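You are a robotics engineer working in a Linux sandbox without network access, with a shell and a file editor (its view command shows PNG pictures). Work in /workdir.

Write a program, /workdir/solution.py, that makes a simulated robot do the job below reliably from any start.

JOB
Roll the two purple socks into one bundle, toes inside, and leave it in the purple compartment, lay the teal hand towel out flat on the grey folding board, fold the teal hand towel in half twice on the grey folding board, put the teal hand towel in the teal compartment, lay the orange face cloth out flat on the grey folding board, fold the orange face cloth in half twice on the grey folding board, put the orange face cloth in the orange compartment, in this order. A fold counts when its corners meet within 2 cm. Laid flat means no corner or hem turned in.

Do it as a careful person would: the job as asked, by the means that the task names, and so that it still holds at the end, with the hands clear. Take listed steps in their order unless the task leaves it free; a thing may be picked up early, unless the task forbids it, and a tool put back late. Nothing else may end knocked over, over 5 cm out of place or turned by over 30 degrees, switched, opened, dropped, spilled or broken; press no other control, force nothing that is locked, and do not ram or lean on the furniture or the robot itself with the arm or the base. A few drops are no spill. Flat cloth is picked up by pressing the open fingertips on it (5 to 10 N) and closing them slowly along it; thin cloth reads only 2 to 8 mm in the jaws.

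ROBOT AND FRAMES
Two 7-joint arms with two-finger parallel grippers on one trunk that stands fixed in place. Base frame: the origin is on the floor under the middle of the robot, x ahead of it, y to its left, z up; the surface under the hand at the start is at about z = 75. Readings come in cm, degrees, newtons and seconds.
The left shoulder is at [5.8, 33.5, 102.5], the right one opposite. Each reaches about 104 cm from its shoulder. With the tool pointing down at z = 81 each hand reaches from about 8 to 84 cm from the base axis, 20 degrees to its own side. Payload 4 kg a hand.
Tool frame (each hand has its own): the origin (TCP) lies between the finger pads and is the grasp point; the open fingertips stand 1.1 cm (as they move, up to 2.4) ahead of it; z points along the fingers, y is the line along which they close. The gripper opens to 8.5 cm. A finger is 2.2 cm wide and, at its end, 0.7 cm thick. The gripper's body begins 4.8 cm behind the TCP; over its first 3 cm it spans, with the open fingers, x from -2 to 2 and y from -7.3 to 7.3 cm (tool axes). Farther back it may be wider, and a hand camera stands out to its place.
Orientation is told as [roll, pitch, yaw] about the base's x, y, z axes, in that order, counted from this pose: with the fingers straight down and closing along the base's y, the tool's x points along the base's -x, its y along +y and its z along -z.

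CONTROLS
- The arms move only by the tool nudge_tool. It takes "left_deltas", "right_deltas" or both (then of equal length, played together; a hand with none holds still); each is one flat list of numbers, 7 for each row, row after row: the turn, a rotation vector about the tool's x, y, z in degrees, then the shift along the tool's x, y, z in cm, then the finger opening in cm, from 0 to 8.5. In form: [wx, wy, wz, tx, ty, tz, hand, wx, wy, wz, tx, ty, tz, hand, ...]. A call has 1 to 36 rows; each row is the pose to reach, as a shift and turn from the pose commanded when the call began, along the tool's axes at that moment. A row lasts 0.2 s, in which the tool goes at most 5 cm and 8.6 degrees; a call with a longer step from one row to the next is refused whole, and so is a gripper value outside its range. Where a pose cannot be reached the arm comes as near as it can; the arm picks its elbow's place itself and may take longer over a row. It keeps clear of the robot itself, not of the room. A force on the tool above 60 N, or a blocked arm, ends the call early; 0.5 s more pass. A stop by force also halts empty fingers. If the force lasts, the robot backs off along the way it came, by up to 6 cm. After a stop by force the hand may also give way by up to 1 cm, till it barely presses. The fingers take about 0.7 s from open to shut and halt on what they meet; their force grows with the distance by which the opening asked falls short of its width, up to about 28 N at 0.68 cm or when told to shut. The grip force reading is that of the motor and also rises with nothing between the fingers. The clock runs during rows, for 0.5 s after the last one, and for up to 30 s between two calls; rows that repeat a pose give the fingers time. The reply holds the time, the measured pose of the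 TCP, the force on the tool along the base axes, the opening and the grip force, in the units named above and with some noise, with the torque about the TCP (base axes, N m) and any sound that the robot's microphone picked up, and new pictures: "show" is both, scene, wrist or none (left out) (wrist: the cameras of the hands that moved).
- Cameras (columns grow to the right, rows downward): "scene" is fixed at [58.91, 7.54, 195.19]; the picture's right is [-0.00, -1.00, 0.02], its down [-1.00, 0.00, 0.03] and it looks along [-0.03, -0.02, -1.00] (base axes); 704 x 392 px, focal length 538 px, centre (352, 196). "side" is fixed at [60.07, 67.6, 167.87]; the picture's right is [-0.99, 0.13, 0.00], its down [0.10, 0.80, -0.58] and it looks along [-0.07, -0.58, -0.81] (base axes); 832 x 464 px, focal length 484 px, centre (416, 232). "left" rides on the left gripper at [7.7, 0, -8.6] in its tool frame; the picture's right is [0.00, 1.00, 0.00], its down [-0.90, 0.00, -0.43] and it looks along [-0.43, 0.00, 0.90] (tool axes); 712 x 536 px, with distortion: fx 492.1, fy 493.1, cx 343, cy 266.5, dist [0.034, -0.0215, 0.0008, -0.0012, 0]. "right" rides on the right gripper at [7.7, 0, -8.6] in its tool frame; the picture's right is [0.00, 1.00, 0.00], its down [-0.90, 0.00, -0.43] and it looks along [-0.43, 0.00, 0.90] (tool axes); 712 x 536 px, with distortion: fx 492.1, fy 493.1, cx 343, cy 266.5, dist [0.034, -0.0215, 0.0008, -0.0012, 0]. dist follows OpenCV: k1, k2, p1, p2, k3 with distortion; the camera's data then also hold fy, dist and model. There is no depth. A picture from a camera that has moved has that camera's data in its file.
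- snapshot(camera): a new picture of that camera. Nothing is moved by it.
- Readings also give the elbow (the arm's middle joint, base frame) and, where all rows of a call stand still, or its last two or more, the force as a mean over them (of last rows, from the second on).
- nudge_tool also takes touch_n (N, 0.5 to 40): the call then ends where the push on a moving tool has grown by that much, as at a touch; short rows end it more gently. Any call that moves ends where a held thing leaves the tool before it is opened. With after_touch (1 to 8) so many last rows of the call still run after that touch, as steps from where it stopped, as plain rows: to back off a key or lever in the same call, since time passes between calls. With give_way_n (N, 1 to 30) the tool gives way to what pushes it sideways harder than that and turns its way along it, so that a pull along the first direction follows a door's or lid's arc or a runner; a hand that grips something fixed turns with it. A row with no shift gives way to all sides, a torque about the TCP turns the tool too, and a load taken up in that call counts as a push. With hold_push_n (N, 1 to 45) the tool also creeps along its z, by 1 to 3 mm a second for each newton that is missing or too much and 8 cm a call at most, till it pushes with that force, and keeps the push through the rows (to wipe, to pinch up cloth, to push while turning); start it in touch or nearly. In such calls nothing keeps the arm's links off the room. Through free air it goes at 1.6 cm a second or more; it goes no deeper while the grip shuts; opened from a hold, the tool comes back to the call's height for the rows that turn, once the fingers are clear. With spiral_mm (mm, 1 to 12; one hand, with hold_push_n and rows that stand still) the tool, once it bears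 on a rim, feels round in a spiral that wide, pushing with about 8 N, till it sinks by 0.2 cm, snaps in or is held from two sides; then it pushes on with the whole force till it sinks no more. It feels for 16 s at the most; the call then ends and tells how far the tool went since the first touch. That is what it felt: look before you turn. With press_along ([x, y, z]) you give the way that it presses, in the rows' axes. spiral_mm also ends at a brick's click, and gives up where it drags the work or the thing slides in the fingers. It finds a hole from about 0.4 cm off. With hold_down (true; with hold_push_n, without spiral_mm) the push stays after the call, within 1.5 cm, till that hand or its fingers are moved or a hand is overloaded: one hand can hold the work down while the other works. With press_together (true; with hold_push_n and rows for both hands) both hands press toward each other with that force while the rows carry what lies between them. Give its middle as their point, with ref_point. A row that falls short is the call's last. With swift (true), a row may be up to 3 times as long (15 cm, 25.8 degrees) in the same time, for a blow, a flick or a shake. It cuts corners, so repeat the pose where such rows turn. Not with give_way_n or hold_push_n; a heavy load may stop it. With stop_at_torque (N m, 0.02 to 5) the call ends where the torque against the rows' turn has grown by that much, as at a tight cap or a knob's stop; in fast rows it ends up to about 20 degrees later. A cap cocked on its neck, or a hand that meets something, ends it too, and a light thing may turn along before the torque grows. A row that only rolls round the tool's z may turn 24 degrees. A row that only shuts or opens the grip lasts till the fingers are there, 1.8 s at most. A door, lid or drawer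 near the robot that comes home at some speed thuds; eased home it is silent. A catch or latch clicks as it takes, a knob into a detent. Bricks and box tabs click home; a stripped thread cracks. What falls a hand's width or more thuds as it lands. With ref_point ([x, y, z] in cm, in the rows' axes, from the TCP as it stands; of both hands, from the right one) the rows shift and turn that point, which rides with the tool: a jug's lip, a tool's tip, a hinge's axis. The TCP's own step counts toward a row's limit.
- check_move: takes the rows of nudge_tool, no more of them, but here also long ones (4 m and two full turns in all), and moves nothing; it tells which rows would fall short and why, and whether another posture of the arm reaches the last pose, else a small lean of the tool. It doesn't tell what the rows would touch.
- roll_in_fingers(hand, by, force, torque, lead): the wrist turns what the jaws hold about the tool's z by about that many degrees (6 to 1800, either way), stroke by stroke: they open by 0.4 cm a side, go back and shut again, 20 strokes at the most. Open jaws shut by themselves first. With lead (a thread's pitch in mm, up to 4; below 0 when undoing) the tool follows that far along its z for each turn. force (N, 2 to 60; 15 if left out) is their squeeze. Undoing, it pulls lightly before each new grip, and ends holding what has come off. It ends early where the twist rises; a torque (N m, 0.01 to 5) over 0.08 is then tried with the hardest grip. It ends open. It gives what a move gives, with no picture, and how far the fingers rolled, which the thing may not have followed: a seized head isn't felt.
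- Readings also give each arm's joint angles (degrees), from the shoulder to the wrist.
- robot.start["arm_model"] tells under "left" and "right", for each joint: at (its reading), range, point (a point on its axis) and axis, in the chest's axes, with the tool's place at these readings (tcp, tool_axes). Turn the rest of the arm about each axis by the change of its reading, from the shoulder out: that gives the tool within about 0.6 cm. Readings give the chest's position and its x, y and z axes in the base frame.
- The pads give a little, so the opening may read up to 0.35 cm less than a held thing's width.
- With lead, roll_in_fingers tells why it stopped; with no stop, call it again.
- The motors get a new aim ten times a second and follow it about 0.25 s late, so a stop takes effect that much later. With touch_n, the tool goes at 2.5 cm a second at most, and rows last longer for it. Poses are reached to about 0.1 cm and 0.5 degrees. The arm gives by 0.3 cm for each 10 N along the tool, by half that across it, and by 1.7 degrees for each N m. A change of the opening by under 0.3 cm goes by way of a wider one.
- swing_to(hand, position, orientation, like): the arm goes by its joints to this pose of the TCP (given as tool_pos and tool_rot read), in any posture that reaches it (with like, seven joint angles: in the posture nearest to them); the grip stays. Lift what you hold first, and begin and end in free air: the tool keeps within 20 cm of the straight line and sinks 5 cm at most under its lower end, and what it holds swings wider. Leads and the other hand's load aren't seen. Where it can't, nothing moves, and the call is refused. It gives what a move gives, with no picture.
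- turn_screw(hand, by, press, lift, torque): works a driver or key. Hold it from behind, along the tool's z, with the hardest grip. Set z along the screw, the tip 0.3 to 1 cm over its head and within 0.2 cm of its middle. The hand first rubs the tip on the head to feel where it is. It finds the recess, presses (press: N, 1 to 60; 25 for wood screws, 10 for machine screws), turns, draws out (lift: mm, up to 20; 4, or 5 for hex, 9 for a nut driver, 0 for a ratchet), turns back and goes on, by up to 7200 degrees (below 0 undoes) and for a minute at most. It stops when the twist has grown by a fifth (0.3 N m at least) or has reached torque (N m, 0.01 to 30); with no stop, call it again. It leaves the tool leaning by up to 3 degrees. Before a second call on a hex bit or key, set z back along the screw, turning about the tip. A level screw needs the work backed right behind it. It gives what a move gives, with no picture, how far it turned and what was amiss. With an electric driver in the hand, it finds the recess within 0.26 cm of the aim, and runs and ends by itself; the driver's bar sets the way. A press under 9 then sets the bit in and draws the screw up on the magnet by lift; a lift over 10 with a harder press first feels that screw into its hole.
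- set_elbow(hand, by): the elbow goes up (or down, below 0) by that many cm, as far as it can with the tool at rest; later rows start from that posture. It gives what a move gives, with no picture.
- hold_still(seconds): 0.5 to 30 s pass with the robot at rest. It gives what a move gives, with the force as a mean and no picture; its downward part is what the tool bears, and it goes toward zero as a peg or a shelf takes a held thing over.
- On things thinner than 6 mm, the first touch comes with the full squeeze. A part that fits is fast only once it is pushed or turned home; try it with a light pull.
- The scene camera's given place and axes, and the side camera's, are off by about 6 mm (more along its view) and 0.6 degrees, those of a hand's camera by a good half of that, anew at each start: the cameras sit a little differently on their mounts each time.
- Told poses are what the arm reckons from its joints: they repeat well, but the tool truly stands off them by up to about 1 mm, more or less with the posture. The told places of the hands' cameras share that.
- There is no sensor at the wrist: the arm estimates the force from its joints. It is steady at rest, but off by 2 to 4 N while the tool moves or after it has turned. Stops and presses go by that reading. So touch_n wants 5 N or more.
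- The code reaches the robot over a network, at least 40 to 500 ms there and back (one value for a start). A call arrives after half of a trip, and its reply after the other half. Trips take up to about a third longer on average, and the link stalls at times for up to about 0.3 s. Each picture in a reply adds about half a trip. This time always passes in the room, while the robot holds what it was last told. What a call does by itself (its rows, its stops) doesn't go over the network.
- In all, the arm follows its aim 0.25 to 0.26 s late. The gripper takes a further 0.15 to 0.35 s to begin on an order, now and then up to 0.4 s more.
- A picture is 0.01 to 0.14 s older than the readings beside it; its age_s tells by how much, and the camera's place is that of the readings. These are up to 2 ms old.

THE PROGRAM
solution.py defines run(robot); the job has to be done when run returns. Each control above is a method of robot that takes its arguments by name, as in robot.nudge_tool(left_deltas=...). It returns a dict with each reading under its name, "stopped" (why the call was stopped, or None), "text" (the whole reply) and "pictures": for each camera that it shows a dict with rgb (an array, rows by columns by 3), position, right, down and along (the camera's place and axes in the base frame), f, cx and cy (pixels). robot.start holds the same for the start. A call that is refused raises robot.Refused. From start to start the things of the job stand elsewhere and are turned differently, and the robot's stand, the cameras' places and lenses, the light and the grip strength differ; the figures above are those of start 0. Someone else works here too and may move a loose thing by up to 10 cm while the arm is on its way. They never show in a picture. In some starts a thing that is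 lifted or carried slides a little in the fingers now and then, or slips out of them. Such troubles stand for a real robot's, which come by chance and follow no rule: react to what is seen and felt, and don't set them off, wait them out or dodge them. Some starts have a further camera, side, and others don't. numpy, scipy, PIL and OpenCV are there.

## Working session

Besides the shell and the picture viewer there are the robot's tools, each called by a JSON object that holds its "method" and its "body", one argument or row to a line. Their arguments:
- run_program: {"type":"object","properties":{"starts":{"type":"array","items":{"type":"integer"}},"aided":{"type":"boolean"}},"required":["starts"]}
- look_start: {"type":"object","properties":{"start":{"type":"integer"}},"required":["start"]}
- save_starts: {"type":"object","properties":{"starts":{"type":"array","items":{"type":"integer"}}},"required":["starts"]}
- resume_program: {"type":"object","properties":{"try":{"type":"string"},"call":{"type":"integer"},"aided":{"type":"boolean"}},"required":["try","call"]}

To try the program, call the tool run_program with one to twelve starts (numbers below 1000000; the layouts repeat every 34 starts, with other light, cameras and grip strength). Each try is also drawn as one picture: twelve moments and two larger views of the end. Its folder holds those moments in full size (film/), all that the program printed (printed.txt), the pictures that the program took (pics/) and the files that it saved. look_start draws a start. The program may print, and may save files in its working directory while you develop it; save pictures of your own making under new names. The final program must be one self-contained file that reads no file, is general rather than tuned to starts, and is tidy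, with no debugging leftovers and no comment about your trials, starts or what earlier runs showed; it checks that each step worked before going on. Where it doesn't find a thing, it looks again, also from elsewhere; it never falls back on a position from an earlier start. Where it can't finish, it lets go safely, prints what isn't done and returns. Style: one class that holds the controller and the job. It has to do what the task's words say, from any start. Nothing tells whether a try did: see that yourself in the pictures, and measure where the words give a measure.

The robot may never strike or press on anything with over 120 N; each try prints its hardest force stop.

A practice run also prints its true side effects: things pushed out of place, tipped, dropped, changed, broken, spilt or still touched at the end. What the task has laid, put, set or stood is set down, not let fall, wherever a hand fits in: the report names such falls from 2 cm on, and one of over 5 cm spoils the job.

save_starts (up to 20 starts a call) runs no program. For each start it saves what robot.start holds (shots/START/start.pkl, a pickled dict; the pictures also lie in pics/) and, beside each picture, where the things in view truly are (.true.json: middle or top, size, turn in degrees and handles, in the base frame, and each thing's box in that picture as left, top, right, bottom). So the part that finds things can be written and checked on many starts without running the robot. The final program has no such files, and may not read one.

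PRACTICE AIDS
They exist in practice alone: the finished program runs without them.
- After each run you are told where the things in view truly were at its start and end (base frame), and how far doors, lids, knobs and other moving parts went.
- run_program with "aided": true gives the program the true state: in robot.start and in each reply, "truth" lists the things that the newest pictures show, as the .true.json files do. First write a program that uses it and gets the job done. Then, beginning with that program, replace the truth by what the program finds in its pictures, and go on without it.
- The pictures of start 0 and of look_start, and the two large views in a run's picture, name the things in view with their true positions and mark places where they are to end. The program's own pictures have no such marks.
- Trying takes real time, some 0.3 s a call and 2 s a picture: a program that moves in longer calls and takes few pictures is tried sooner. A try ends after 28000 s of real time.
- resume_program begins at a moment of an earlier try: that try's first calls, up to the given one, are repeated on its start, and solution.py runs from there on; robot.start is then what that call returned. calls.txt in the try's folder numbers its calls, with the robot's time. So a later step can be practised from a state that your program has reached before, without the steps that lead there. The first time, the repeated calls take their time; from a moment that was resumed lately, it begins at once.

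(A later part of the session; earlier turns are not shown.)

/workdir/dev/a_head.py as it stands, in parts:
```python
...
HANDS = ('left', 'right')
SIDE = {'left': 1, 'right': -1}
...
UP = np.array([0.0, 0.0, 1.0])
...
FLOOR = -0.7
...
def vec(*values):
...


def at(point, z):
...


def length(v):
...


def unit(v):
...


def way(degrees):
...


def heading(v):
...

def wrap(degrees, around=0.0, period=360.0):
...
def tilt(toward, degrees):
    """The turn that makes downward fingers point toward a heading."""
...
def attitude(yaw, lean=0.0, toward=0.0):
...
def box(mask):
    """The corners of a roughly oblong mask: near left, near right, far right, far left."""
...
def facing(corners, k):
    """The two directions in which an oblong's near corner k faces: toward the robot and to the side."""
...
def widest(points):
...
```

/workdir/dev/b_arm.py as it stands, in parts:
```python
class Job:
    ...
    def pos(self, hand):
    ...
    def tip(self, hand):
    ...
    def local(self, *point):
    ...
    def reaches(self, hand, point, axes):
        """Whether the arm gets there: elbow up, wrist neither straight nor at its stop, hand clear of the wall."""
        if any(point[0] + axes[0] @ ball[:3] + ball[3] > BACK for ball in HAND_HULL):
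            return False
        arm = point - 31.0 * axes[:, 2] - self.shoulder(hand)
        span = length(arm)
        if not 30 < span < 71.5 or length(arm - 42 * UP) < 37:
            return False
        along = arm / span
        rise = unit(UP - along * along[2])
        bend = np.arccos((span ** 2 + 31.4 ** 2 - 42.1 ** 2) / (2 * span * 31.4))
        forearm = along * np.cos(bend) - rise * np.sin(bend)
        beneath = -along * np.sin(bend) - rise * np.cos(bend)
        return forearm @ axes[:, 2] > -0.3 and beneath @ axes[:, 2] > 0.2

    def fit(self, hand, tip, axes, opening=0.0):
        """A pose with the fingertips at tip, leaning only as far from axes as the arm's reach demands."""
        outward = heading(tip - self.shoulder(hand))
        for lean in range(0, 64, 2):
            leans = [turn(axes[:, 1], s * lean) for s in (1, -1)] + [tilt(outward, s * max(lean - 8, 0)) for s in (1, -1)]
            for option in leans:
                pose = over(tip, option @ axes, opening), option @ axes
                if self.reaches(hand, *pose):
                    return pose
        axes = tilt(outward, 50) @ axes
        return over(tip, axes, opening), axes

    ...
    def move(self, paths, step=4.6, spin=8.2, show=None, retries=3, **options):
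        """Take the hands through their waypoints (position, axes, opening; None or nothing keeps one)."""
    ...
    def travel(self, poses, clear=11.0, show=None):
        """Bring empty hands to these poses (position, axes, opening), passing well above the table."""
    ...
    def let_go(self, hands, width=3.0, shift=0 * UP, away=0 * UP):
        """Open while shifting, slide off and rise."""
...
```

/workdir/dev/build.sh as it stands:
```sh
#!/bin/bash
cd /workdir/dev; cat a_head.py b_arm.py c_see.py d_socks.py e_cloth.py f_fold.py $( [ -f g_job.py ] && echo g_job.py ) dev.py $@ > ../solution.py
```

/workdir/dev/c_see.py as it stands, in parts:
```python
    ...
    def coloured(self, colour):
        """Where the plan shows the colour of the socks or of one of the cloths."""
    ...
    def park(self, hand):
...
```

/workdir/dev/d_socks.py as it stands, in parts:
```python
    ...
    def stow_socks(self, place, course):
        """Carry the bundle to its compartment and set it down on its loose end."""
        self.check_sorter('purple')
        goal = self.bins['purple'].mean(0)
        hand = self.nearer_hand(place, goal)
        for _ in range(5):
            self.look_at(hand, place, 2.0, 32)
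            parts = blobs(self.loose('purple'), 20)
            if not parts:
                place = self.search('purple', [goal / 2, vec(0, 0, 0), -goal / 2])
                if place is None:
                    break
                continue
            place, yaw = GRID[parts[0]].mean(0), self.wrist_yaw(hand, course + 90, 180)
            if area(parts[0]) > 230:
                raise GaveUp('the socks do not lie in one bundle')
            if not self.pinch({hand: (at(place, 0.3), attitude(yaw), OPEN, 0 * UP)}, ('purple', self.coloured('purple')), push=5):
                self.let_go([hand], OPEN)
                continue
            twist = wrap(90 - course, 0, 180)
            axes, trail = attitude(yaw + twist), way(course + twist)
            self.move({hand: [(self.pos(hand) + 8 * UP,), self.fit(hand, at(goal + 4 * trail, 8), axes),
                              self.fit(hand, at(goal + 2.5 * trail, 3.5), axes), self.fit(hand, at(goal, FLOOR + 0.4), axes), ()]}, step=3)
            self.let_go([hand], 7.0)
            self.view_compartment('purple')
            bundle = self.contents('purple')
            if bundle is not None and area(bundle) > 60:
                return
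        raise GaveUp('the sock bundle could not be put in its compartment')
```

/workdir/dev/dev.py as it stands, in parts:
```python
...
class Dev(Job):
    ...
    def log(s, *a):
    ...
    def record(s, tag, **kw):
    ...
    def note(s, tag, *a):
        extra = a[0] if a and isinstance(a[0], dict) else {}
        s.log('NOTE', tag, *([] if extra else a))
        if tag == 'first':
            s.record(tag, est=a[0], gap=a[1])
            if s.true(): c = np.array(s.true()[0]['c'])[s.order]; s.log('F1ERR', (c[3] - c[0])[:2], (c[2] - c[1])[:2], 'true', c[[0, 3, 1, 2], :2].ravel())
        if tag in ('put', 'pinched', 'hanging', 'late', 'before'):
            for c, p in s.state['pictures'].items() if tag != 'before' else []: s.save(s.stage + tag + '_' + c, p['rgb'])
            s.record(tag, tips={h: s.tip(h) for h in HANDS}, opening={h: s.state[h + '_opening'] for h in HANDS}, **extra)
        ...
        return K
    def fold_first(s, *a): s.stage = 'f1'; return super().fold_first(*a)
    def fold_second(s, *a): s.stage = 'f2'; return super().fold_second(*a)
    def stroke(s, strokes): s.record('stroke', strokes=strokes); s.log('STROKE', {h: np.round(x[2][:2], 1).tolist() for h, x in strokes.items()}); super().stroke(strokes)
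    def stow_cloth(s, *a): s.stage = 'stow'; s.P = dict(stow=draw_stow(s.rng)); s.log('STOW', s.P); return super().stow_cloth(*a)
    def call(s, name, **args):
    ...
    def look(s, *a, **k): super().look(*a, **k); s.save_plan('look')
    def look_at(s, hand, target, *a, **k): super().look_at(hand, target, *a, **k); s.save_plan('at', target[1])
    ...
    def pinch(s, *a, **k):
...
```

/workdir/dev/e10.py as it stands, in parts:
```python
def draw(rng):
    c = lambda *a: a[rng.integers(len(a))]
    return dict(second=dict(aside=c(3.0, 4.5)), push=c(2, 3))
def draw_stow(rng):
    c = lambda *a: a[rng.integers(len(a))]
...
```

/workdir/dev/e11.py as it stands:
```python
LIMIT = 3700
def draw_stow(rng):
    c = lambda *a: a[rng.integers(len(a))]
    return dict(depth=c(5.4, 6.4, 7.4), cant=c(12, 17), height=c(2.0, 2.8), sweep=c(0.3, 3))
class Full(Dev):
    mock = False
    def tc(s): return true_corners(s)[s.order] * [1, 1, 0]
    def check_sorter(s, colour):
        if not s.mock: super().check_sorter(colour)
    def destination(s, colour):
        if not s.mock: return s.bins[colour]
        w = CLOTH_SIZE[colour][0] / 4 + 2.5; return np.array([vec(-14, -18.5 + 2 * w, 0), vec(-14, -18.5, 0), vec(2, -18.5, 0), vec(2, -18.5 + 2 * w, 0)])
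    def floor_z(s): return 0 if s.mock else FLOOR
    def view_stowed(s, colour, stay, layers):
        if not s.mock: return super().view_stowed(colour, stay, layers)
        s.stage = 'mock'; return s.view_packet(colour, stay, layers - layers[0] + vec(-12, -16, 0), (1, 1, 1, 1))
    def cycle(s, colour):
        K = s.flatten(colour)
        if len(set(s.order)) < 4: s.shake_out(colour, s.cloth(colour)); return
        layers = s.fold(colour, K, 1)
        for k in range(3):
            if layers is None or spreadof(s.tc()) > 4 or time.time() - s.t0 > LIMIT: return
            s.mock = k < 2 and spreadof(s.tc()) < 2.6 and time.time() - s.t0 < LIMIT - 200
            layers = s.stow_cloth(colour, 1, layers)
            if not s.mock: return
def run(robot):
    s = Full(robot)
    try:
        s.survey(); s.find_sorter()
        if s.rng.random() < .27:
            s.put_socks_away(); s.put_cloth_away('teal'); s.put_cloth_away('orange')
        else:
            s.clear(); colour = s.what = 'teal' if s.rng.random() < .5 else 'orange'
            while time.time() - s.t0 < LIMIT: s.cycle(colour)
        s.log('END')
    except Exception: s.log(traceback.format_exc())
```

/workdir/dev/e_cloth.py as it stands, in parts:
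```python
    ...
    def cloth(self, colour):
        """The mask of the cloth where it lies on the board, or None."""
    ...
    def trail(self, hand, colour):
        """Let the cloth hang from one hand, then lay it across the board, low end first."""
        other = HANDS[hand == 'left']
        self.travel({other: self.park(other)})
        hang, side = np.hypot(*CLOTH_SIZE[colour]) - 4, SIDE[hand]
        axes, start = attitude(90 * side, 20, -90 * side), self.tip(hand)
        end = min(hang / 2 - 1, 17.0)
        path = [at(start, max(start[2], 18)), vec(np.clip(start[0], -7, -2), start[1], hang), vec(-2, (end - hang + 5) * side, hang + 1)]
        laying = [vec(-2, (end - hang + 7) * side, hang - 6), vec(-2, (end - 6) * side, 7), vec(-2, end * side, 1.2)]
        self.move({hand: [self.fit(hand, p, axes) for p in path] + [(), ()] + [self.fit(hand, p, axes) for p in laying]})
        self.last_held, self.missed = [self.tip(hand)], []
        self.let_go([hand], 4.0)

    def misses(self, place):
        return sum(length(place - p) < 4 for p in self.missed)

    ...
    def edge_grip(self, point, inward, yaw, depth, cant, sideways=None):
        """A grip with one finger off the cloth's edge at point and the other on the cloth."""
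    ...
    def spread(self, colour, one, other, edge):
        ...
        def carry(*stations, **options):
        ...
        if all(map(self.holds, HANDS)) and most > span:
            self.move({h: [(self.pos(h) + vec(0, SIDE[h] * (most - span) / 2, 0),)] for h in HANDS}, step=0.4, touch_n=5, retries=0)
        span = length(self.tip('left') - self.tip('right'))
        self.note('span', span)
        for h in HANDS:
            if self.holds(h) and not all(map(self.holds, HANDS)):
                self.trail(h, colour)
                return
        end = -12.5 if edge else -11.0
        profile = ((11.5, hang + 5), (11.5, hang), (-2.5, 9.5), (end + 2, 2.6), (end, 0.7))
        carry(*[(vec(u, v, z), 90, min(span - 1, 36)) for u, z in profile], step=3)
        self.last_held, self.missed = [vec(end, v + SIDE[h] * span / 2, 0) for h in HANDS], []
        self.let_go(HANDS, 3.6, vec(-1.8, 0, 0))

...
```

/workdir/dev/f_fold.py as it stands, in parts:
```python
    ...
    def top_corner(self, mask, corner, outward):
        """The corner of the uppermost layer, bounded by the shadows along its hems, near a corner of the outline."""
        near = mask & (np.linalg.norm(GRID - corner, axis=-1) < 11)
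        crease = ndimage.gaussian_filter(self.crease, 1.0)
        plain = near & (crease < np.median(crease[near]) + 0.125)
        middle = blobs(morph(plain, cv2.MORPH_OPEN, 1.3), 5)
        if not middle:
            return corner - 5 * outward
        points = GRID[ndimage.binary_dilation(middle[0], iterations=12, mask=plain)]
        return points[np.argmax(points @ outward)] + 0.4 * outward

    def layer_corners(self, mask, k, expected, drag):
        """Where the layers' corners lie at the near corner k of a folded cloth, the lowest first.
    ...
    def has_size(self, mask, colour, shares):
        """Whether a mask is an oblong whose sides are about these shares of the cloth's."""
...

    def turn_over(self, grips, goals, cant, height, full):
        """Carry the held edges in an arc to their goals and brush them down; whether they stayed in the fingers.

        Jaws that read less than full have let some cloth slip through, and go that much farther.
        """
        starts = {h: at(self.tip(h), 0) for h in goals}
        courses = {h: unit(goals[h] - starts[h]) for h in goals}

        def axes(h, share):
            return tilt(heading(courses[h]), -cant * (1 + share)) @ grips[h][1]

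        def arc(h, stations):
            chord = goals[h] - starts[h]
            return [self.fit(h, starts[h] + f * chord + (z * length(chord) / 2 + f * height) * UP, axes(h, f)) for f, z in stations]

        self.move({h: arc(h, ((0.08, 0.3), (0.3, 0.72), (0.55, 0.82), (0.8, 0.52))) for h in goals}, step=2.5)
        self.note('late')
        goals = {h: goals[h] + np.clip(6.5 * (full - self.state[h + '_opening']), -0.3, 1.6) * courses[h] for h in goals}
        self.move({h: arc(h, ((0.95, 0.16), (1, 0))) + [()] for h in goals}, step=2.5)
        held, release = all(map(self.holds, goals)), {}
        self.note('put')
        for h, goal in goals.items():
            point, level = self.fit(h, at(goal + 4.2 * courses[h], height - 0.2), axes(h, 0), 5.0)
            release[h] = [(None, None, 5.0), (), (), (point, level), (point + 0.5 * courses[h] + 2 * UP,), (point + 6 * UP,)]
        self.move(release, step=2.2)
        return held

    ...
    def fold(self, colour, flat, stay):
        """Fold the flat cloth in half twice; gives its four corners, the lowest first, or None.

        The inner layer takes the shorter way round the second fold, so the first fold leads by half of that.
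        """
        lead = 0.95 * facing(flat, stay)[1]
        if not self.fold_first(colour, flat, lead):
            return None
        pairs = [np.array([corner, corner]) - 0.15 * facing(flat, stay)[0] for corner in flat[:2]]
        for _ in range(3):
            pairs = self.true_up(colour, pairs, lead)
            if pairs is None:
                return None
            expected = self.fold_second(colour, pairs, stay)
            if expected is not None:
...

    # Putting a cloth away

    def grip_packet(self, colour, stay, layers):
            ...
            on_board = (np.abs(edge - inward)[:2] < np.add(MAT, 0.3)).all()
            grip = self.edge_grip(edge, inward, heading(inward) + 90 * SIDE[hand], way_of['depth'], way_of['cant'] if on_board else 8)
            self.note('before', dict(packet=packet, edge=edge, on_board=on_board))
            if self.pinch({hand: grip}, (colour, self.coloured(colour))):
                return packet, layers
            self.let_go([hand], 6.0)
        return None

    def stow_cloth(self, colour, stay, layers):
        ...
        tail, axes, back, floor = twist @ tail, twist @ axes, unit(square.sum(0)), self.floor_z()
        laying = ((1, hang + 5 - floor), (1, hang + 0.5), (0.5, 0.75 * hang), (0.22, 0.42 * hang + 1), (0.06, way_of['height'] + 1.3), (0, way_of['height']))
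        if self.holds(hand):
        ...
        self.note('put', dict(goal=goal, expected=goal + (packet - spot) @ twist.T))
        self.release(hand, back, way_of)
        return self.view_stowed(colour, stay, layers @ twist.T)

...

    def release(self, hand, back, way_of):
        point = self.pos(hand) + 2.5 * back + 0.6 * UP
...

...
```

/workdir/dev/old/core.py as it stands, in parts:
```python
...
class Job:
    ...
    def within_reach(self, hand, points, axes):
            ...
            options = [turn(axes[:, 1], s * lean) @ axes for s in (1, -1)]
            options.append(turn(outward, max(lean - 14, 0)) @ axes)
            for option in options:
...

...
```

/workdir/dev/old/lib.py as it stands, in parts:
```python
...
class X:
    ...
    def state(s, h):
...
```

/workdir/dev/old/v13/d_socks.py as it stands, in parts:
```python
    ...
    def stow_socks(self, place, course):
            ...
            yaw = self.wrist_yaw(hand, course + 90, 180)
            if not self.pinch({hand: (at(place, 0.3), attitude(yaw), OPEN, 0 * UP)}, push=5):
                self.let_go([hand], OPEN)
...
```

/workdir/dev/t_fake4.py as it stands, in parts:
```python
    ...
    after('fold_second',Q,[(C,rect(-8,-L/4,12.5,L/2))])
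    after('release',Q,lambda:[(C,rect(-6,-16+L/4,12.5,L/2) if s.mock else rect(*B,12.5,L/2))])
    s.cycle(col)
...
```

View /workdir/pics/m.jpg

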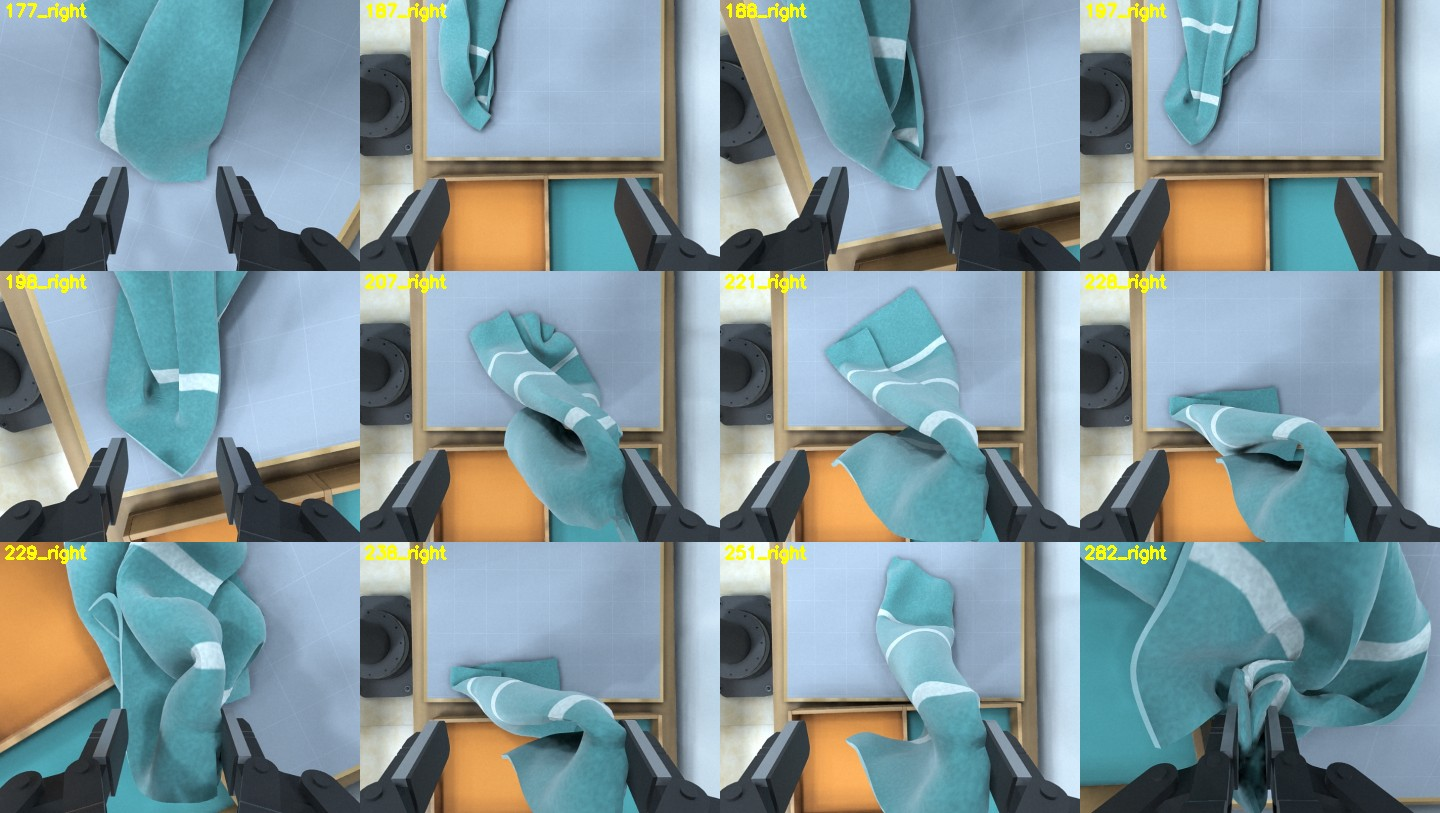

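```bash
cd /workdir/dev; mkdir -p old/v14; cp a_head.py b_arm.py c_see.py d_socks.py e_cloth.py f_fold.py g_job.py dev.py e11.py old/v14/
python3 - <<'E'
import re
def sub(f,a,b,n=1):
    s=open(f).read(); assert s.count(a)>=1,(f,a); assert n==0 or s.count(a)==n,(f,a,s.count(a)); open(f,'w').write(s.replace(a,b))
sub('b_arm.py','30 < span < 71.5','30 < span < 72.3')
sub('b_arm.py','max(lean - 8, 0)','max(lean - 14, 0)')
sub('b_arm.py','for lean in range(0, 64, 2)','for lean in range(0, 70, 2)')
# socks
sub('d_socks.py',"OPEN, 0 * UP)}, ('purple', self.coloured('purple')), push=5)","OPEN, 0 * UP)}, push=5)")
sub('d_socks.py',"self.fit(hand, at(goal, FLOOR + 0.4), axes)","self.fit(hand, at(goal, FLOOR + 0.9), axes)")
# flatten
sub('e_cloth.py',"if self.pinch({hand: grip}, (colour, self.coloured(colour))):","if self.pinch({hand: grip}):")
sub('e_cloth.py',"vec(-2, end * side, 1.2)]","vec(-2, end * side, 0.5 + self.bulk([hand]))]")
sub('e_cloth.py',"""        end = -12.5 if edge else -11.0
        profile = ((11.5, hang + 5), (11.5, hang), (-2.5, 9.5), (end + 2, 2.6), (end, 0.7))
        carry(*[(vec(u, v, z), 90, min(span - 1, 36)) for u, z in profile], step=3)
""","""        nearer, low = np.clip(0.6 * (self.local(64, 0, 0)[0] + 0.0), -2.5, 0), self.bulk(HANDS)
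        end = (-12.5 if edge else -11.0) + nearer
        profile = ((11.5 + nearer, hang + 5), (11.5 + nearer, hang), (-2.5 + nearer, 9.5), (end + 2, low + 1.9), (end, low))
        carry(*[(vec(u, v, z), 90, min(span - 0.2, 36.3)) for u, z in profile], step=3)
""".replace("0.6 * (self.local(64, 0, 0)[0] + 0.0)","0.6 * self.local(64, 0, 0)[0]"))
sub('e_cloth.py',"""    def misses(self, place):""","""    def bulk(self, hands):
        \"\"\"How high the fingertips stay over the board so as not to press on the cloth that they hold.\"\"\"
        return float(np.clip(2 * max(self.state[h + '_opening'] for h in hands), 0.8, 2.2))

    def misses(self, place):""")
# fold
sub('f_fold.py',"np.median(crease[near]) + 0.125","np.median(crease[near]) + 0.27")
sub('f_fold.py',"points[np.argmax(points @ outward)] + 0.4 * outward","points[np.argmax(points @ outward)] + 0.2 * outward")
s=open('f_fold.py').read()
a=s.index('    def turn_over('); b=s.index('    # Putting a cloth away')
s=s[:a]+'''    def turn_over(self, grips, goals, cant, height, sweep, full, gain):
        """Carry the held edges in an arc to their goals and let them down; whether they stayed in the fingers.

        Jaws that read less than full have let some cloth slip through, and go that much farther.
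        """
        starts = {h: at(self.tip(h), 0) for h in goals}
        courses = {h: unit(goals[h] - starts[h]) for h in goals}

        def axes(h, share):
            return tilt(heading(courses[h]), -cant * (1 + share)) @ grips[h][1]

        def arc(h, stations):
            chord = goals[h] - starts[h]
            return [self.fit(h, starts[h] + f * chord + (z * length(chord) / 2 + f * height) * UP, axes(h, f)) for f, z in stations]

        self.move({h: arc(h, ((0.08, 0.3), (0.3, 0.72), (0.55, 0.82), (0.8, 0.52))) for h in goals}, step=2.5)
        self.note('late')
        goals = {h: goals[h] + np.clip(gain * (full - self.state[h + '_opening']), 0, 1.6) * courses[h] for h in goals}
        self.move({h: arc(h, ((0.95, 0.16), (1, 0))) + [()] for h in goals}, step=2.5, show='wrist')
        held = all(map(self.holds, goals))
        self.note('put')
        self.release(courses, sweep)
        return held

    def release(self, courses, sweep):
        """Open so that the cloth's end falls forward, clear of the front finger, while the rear finger stays in its place."""
        opening, rising = {}, {}
        for h, course in courses.items():
            point = self.pos(h) + 2.0 * course + 0.3 * UP
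            opening[h] = [(None, None, self.state[h + '_opening'] + 0.9), ((self.pos(h) + point) / 2, None, 3.2), (point, None, 5.2), (), (), ()]
            swept = point + sweep * course
            rising[h] = [(swept,), (swept + 2 * UP,), (swept + 6 * UP,)]
        self.move(opening, step=2.2, show='wrist')
        self.note('opened')
        self.move(rising, step=2.2)

    def fold_first(self, colour, flat, lead):
        """Bring the two far corners onto the near ones, shifted by lead; whether both were held all the way."""
        grips, goals = {}, {}
        for h, (far, near, far_other, near_other) in zip(HANDS, (flat[[3, 0, 2, 1]], flat[[2, 1, 3, 0]])):
            inward, along = unit(near - far), unit(far_other - far)
            grips[h] = self.edge_grip(far + 1.6 * along, inward, wrap(heading(inward) - 180) + 90 * SIDE[h], 2.7, 4, along)
            goals[h] = near + lead + 1.6 * unit(near_other - near) - 3.0 * inward
        if not self.pinch(grips, (colour, self.coloured(colour))):
            self.let_go(HANDS)
            return False
        self.note('pinched')
        return self.turn_over(grips, goals, 4, 1.7, self.P['f1'], 0.44, 7.0)

    def stroke(self, strokes, z):
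        """Slide the upper layer along with closed fingertips at height z; strokes: for each hand the corner, its facing and its shift."""
        poses, paths = {h: self.park(h) for h in HANDS}, {}
        for h, (corner, outward, shift) in strokes.items():
            spot = corner - (3.2 + 4 * (outward @ shift < -0.7 * max(length(shift), 1))) @ outward
            point, axes = self.fit(h, at(spot, z), attitude(90 * SIDE[h], 12 * (len(strokes) - 1), -90 * SIDE[h]))
            poses[h], shift = (point + 4 * UP, axes, 0), 1.1 * shift + 0.35 * unit(shift)
            paths[h] = ([(point + k * UP,) for k in (1.5, 0.5, 0, 0)] + [(point + f * shift,) for f in np.arange(1, 7) / 6]
                        + [(point + shift + k * UP,) for k in (0, 0.5, 1.5, 4.5)])
        if self.travel(poses):
            self.move(paths, step=3.1)

    def true_up(self, colour, pairs, lead):
        """Stroke the halved cloth till its corners meet; gives the pair of corners at each end, or None."""
        drags = [(0, 1), (0, 1)]
        for strokes_left in range(4, -1, -1):
            self.look(1.0, (pairs[0][0] + vec(2, -1.5, 0), pairs[1][0] + vec(2, 1.5, 0)), 36)
            mask = self.cloth(colour)
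            if not self.has_size(mask, colour, (1, 0.5)):
                return None
            pairs, strokes = [self.layer_corners(mask, k, pairs[k], drags[k]) for k in (0, 1)], {}
            for k, (lower, upper) in enumerate(pairs):
                if length(lower + lead - upper) > (0.75 if strokes_left > 2 else 1.0):
                    strokes[HANDS[k]] = upper, facing(box(mask), k), lower + lead - upper
            gap, drags = max(map(widest, pairs)), [(0.25 * (h in strokes), 1) for h in HANDS]
            self.note('first', np.array(pairs)[..., :2].ravel(), gap)
            if not strokes or not strokes_left or gap > 6:
                return pairs if gap < 1.9 else None
            self.stroke(strokes, 0.7)

    def fold_second(self, colour, pairs, stay):
        """Bring one end of the halved cloth onto the other (stay: 0 where the left end stays, 1 for the right).

        Gives where the four corners should then lie, or None if the end was not gripped.
        """
        hand, other, half, shown = HANDS[1 - stay], HANDS[stay], box(self.cloth(colour)), self.coloured(colour)
        ends = [pair.mean(0) - 3.0 * facing(half, stay)[0] for pair in pairs]
        inward, moving = unit(ends[stay] - ends[1 - stay]), pairs[1 - stay]
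        margin = abs((moving[1] - moving[0]) @ inward) / 2
        depth, cant = self.P['pinch2']
        grips = {hand: self.edge_grip(ends[1 - stay] - margin * inward, inward, wrap(heading(inward) + 90, 150 * SIDE[hand], 180), depth, cant)}
        self.travel({other: self.park(other)})
        if not self.pinch(grips, (colour, shown)):
            self.let_go([hand])
            return None
        self.note('pinched')
        self.turn_over(grips, {hand: ends[stay] - (depth + 0.3 + 0.5 * (colour == 'teal') - margin) * inward}, cant, 2.8, self.P['f2'], 0.68, 3.0)
        skew = (facing(half, 1 - stay) @ (moving[1] - moving[0]) + (-0.3, 1.7)) @ facing(half, stay)
        return np.vstack([pairs[stay], pairs[stay].mean(0) + skew / 2, pairs[stay].mean(0) - skew / 2])

    def view_packet(self, colour, stay, expected, drag):
        """Look at the quartered cloth; gives its four corners, or None if it has lost its shape."""
        self.look_at(HANDS[stay], expected[0] + vec(2, -3 * SIDE[HANDS[stay]], 0), 1.6, 36)
        mask = self.cloth(colour)
        return self.layer_corners(mask, stay, expected, drag) if self.has_size(mask, colour, (0.5, 0.5)) else None

    def square_up(self, colour, stay, layers):
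        """Stroke the quartered cloth for as long as that brings its corners closer; gives them, or None."""
        drag, shifts = (0, 0, 1, 1), [vec(u, v, 0) for u in np.arange(-3, 3.1, 0.2) for v in np.arange(-3, 3.1, 0.2)]
        for strokes_left in (3, 2, 1, 0):
            layers = self.view_packet(colour, stay, layers, drag)
            if layers is None:
                return None
            drag = (0, 0.2, 0.5, 1)
            shift = min(shifts, key=lambda s: widest(layers + np.outer(drag, s)) + 0.1 * length(s))
            if not strokes_left or not 1.3 < widest(layers) < 5 or widest(layers + np.outer(drag, shift)) > widest(layers) - 0.25:
                return layers
            self.stroke({HANDS[stay]: (layers[-1], facing(box(self.cloth(colour)), stay), shift)}, self.P['z4'])

    def fold(self, colour, flat, stay):
        """Fold the flat cloth in half twice; gives its four corners, the lowest first, or None.

        The inner layer takes the shorter way round the second fold, so the first fold leads by half of that.
        """
        lead = 0.95 * facing(flat, stay)[1]
        if not self.fold_first(colour, flat, lead):
            return None
        pairs = [np.array([corner, corner]) - 0.15 * facing(flat, stay)[0] for corner in flat[:2]]
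        for _ in range(3):
            pairs = self.true_up(colour, pairs, lead)
            if pairs is None:
                return None
            expected = self.fold_second(colour, pairs, stay)
            if expected is not None:
                return self.square_up(colour, stay, expected)
        return None

'''+s[b:]
open('f_fold.py','w').write(s)
sub('f_fold.py',"""        for _ in range(3):
            layers = self.view_packet(colour, stay, layers, (1, 1, 1, 1))""","""        for attempt in range(3):
            layers = self.view_packet(colour, stay, layers, (1, 1, 1, 1))""")
sub('f_fold.py',"way_of['depth'], way_of['cant'] if on_board else 8)","7.0 + 0.3 * attempt, way_of['cant'] if on_board else 8)")
sub('f_fold.py',"""            if self.pinch({hand: grip}, (colour, self.coloured(colour))):
                return packet, layers
            self.let_go([hand], 6.0)
""","""            pinched = self.pinch({hand: grip}, (colour, self.coloured(colour)))
            if pinched and self.state[hand + '_opening'] > (0.95, 0.85, 0)[attempt]:
                return packet, layers
            if pinched:
                self.note('thin')
                self.move({hand: [(self.pos(hand) + 1.8 * UP,)]})
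                self.release({hand: -inward}, 3)
            else:
                self.let_go([hand], 6.0)
""")
sub('f_fold.py',"(0.06, way_of['height'] + 1.3), (0, way_of['height']))","(0.06, 4.1), (0, 2.8))")
sub('f_fold.py',"self.release(hand, back, way_of)","self.release({hand: back}, way_of['sweep']) if way_of['staged'] else self.release_old(hand, back, way_of)")
sub('f_fold.py',"def release(self, hand, back, way_of):","def release_old(self, hand, back, way_of):")
# dev
sub('dev.py',"('put', 'pinched', 'hanging', 'late', 'before')","('put', 'pinched', 'hanging', 'late', 'before', 'opened', 'thin')")
sub('dev.py',"def stroke(s, strokes): s.record('stroke', strokes=strokes); s.log('STROKE', {h: np.round(x[2][:2], 1).tolist() for h, x in strokes.items()}); super().stroke(strokes)",
 "def stroke(s, strokes, z): s.record('stroke', strokes=strokes, z=z); s.log('STROKE', z, {h: np.round(x[2][:2], 1).tolist() for h, x in strokes.items()}); super().stroke(strokes, z)")
sub('dev.py',"def fold_first(s, *a): s.stage = 'f1'; return","def fold_first(s, *a): s.stage = 'f1'; s.P = draw(s.rng); s.log('FOLD', s.P); return")
sub('dev.py',"s.P = dict(stow=draw_stow(s.rng)); s.log('STOW', s.P)","s.P = dict(s.P, stow=draw(s.rng)['stow']); s.log('STOW', s.P['stow'])")
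s=open('e11.py').read()
a=s.index('def draw_stow'); b=s.index('class Full')
s=s[:a]+'''def draw(rng):
    c = lambda *a: a[rng.integers(len(a))]
    return dict(f1=c(0, 2.5), f2=c(0, 2.5), pinch2=c((3.6, 8), (4.3, 12)), z4=c(1.35, 1.6), stow=dict(cant=c(17, 22), staged=c(0, 1, 1), sweep=c(3, 3, 0)))
'''+s[b:]
s=s.replace("s.mock = k < 2 and","s.mock = k < 1 and").replace("s.rng.random() < .27","s.rng.random() < .0")
open('e12.py','w').write(s)
E
sed -i "s/after('release',Q,lambda/after('view_stowed0' if 0 else 'floor_z',Q,lambda/" t_fake4.py
sh build.sh e12.py; for a in "0 1 teal" "3 2 orange" "5 3 purple" "11 4 teal"; do python3 t_fake4.py $a; done; grep -v " \. " /tmp/t/log.txt | cut -c1-150 | tail -40
```

```text
226.5999999999998
221.59999999999988
(array([-17.07165919, -11.29323866,   0.        ]), 33.86987372002199)
75.20000000000002
228.5999999999998
[171.0   14 #74] STOW {'cant': 17, 'staged': 1, 'sweep': 3}
[173.6   14 #75] TRUE at d34 [[-14.0, -18.2, 0.0], [-14.0, -19.8, 0.0], [-13.0, -19.8, 0.0], [-14.0, -19.8, 0.0]] open 1 top 1.0
[176.2   14 #76] TRUE at d35 [[-14.0, -18.2, 0.0], [-14.0, -19.8, 0.0], [-13.0, -19.8, 0.0], [-14.0, -19.8, 0.0]] open 1 top 1.0
[176.2   14 #76] TRUE packet d35 [[-14.0, -18.2, 0.0], [-14.0, -19.8, 0.0], [-13.0, -19.8, 0.0], [-14.0, -19.8, 0.0]] open 1 top 1.0
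[176.2   14 #76] PACKET est [-0.2  0.2 -0.1 -0.  -0.2  0.3] gap 0.30
[176.2   14 #76] PACKET tru [1.  0.  0.  0.  0.  1.5] gap 1.80 at [-14.  -19.8   0. ]
[176.2   14 #76] NOTE before
[176.2   14 #76] TRUE before d35 [[-14.0, -18.2, 0.0], [-14.0, -19.8, 0.0], [-13.0, -19.8, 0.0], [-14.0, -19.8, 0.0]] open 1 top 1.0
[183.4   15 #79] NOTE thin
[183.4   15 #79] TRUE thin d36 [[-14.0, -18.2, 0.0], [-14.0, -19.8, 0.0], [-13.0, -19.8, 0.0], [-14.0, -19.8, 0.0]] open 1 top 1.0
[186.4   15 #81] NOTE opened
[186.4   15 #81] TRUE opened d37 [[-14.0, -18.2, 0.0], [-14.0, -19.8, 0.0], [-13.0, -19.8, 0.0], [-14.0, -19.8, 0.0]] open 1 top 1.0
[190.4   15 #83] TRUE at d38 [[-14.0, -18.2, 0.0], [-14.0, -19.8, 0.0], [-13.0, -19.8, 0.0], [-14.0, -19.8, 0.0]] open 1 top 1.0
[190.4   15 #83] TRUE packet d38 [[-14.0, -18.2, 0.0], [-14.0, -19.8, 0.0], [-13.0, -19.8, 0.0], [-14.0, -19.8, 0.0]] open 1 top 1.0
[190.4   15 #83] PACKET est [-0.2  0.2 -0.1 -0.  -0.2  0.3] gap 0.30
[190.4   15 #83] PACKET tru [1.  0.  0.  0.  0.  1.5] gap 1.80 at [-14.  -19.8   0. ]
[190.4   15 #83] NOTE before
[190.4   15 #83] TRUE before d38 [[-14.0, -18.2, 0.0], [-14.0, -19.8, 0.0], [-13.0, -19.8, 0.0], [-14.0, -19.8, 0.0]] open 1 top 1.0
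[197.6   15 #86] NOTE thin
[197.6   15 #86] TRUE thin d39 [[-14.0, -18.2, 0.0], [-14.0, -19.8, 0.0], [-13.0, -19.8, 0.0], [-14.0, -19.8, 0.0]] open 1 top 1.0
[200.6   15 #88] NOTE opened
[200.6   15 #88] TRUE opened d40 [[-14.0, -18.2, 0.0], [-14.0, -19.8, 0.0], [-13.0, -19.8, 0.0], [-14.0, -19.8, 0.0]] open 1 top 1.0
[204.6   16 #90] TRUE at d41 [[-14.0, -18.2, 0.0], [-14.0, -19.8, 0.0], [-13.0, -19.8, 0.0], [-14.0, -19.8, 0.0]] open 1 top 1.0
[204.6   16 #90] TRUE packet d41 [[-14.0, -18.2, 0.0], [-14.0, -19.8, 0.0], [-13.0, -19.8, 0.0], [-14.0, -19.8, 0.0]] open 1 top 1.0
[204.6   16 #90] PACKET est [-0.2  0.2 -0.1 -0.  -0.2  0.3] gap 0.30
[204.6   16 #90] PACKET tru [1.  0.  0.  0.  0.  1.5] gap 1.80 at [-14.  -19.8   0. ]
[204.6   16 #90] NOTE before
[204.6   16 #90] TRUE before d41 [[-14.0, -18.2, 0.0], [-14.0, -19.8, 0.0], [-13.0, -19.8, 0.0], [-14.0, -19.8, 0.0]] open 1 top 1.0
[211.8   16 #93] NOTE pinched
[211.8   16 #93] TRUE pinched d42 [[-14.0, -18.2, 0.0], [-14.0, -19.8, 0.0], [-13.0, -19.8, 0.0], [-14.0, -19.8, 0.0]] open 1 top 1.0
[215.0   16 #94] NOTE hanging
[215.0   16 #94] TRUE hanging d42 [[-14.0, -18.2, 0.0], [-14.0, -19.8, 0.0], [-13.0, -19.8, 0.0], [-14.0, -19.8, 0.0]] open 1 top 1.0
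[222.6   16 #95] NOTE put
[222.6   16 #95] TRUE put d43 [[-14.0, -18.2, 0.0], [-14.0, -19.8, 0.0], [-13.0, -19.8, 0.0], [-14.0, -19.8, 0.0]] open 1 top 1.0
[224.6   16 #96] NOTE opened
[224.6   16 #96] TRUE opened d44 [[-14.0, -18.2, 0.0], [-14.0, -19.8, 0.0], [-13.0, -19.8, 0.0], [-14.0, -19.8, 0.0]] open 1 top 1.0
[228.6   16 #98] TRUE at d45 [[-14.0, -18.2, 0.0], [-14.0, -19.8, 0.0], [-13.0, -19.8, 0.0], [-14.0, -19.8, 0.0]] open 1 top 1.0
[228.6   17 #98] TRUE stowed d45 [[-14.0, -18.2, 0.0], [-14.0, -19.8, 0.0], [-13.0, -19.8, 0.0], [-14.0, -19.8, 0.0]] open 1 top 1.0
[228.6   17 #98] STOWED est [-0.2  0.1 -0.1 -0.  -0.2  0.2] gap 0.23
[228.6   17 #98] STOWED tru [1.  0.  0.  0.  0.  1.5] gap 1.80 at [-14.  -19.8   0. ]
```

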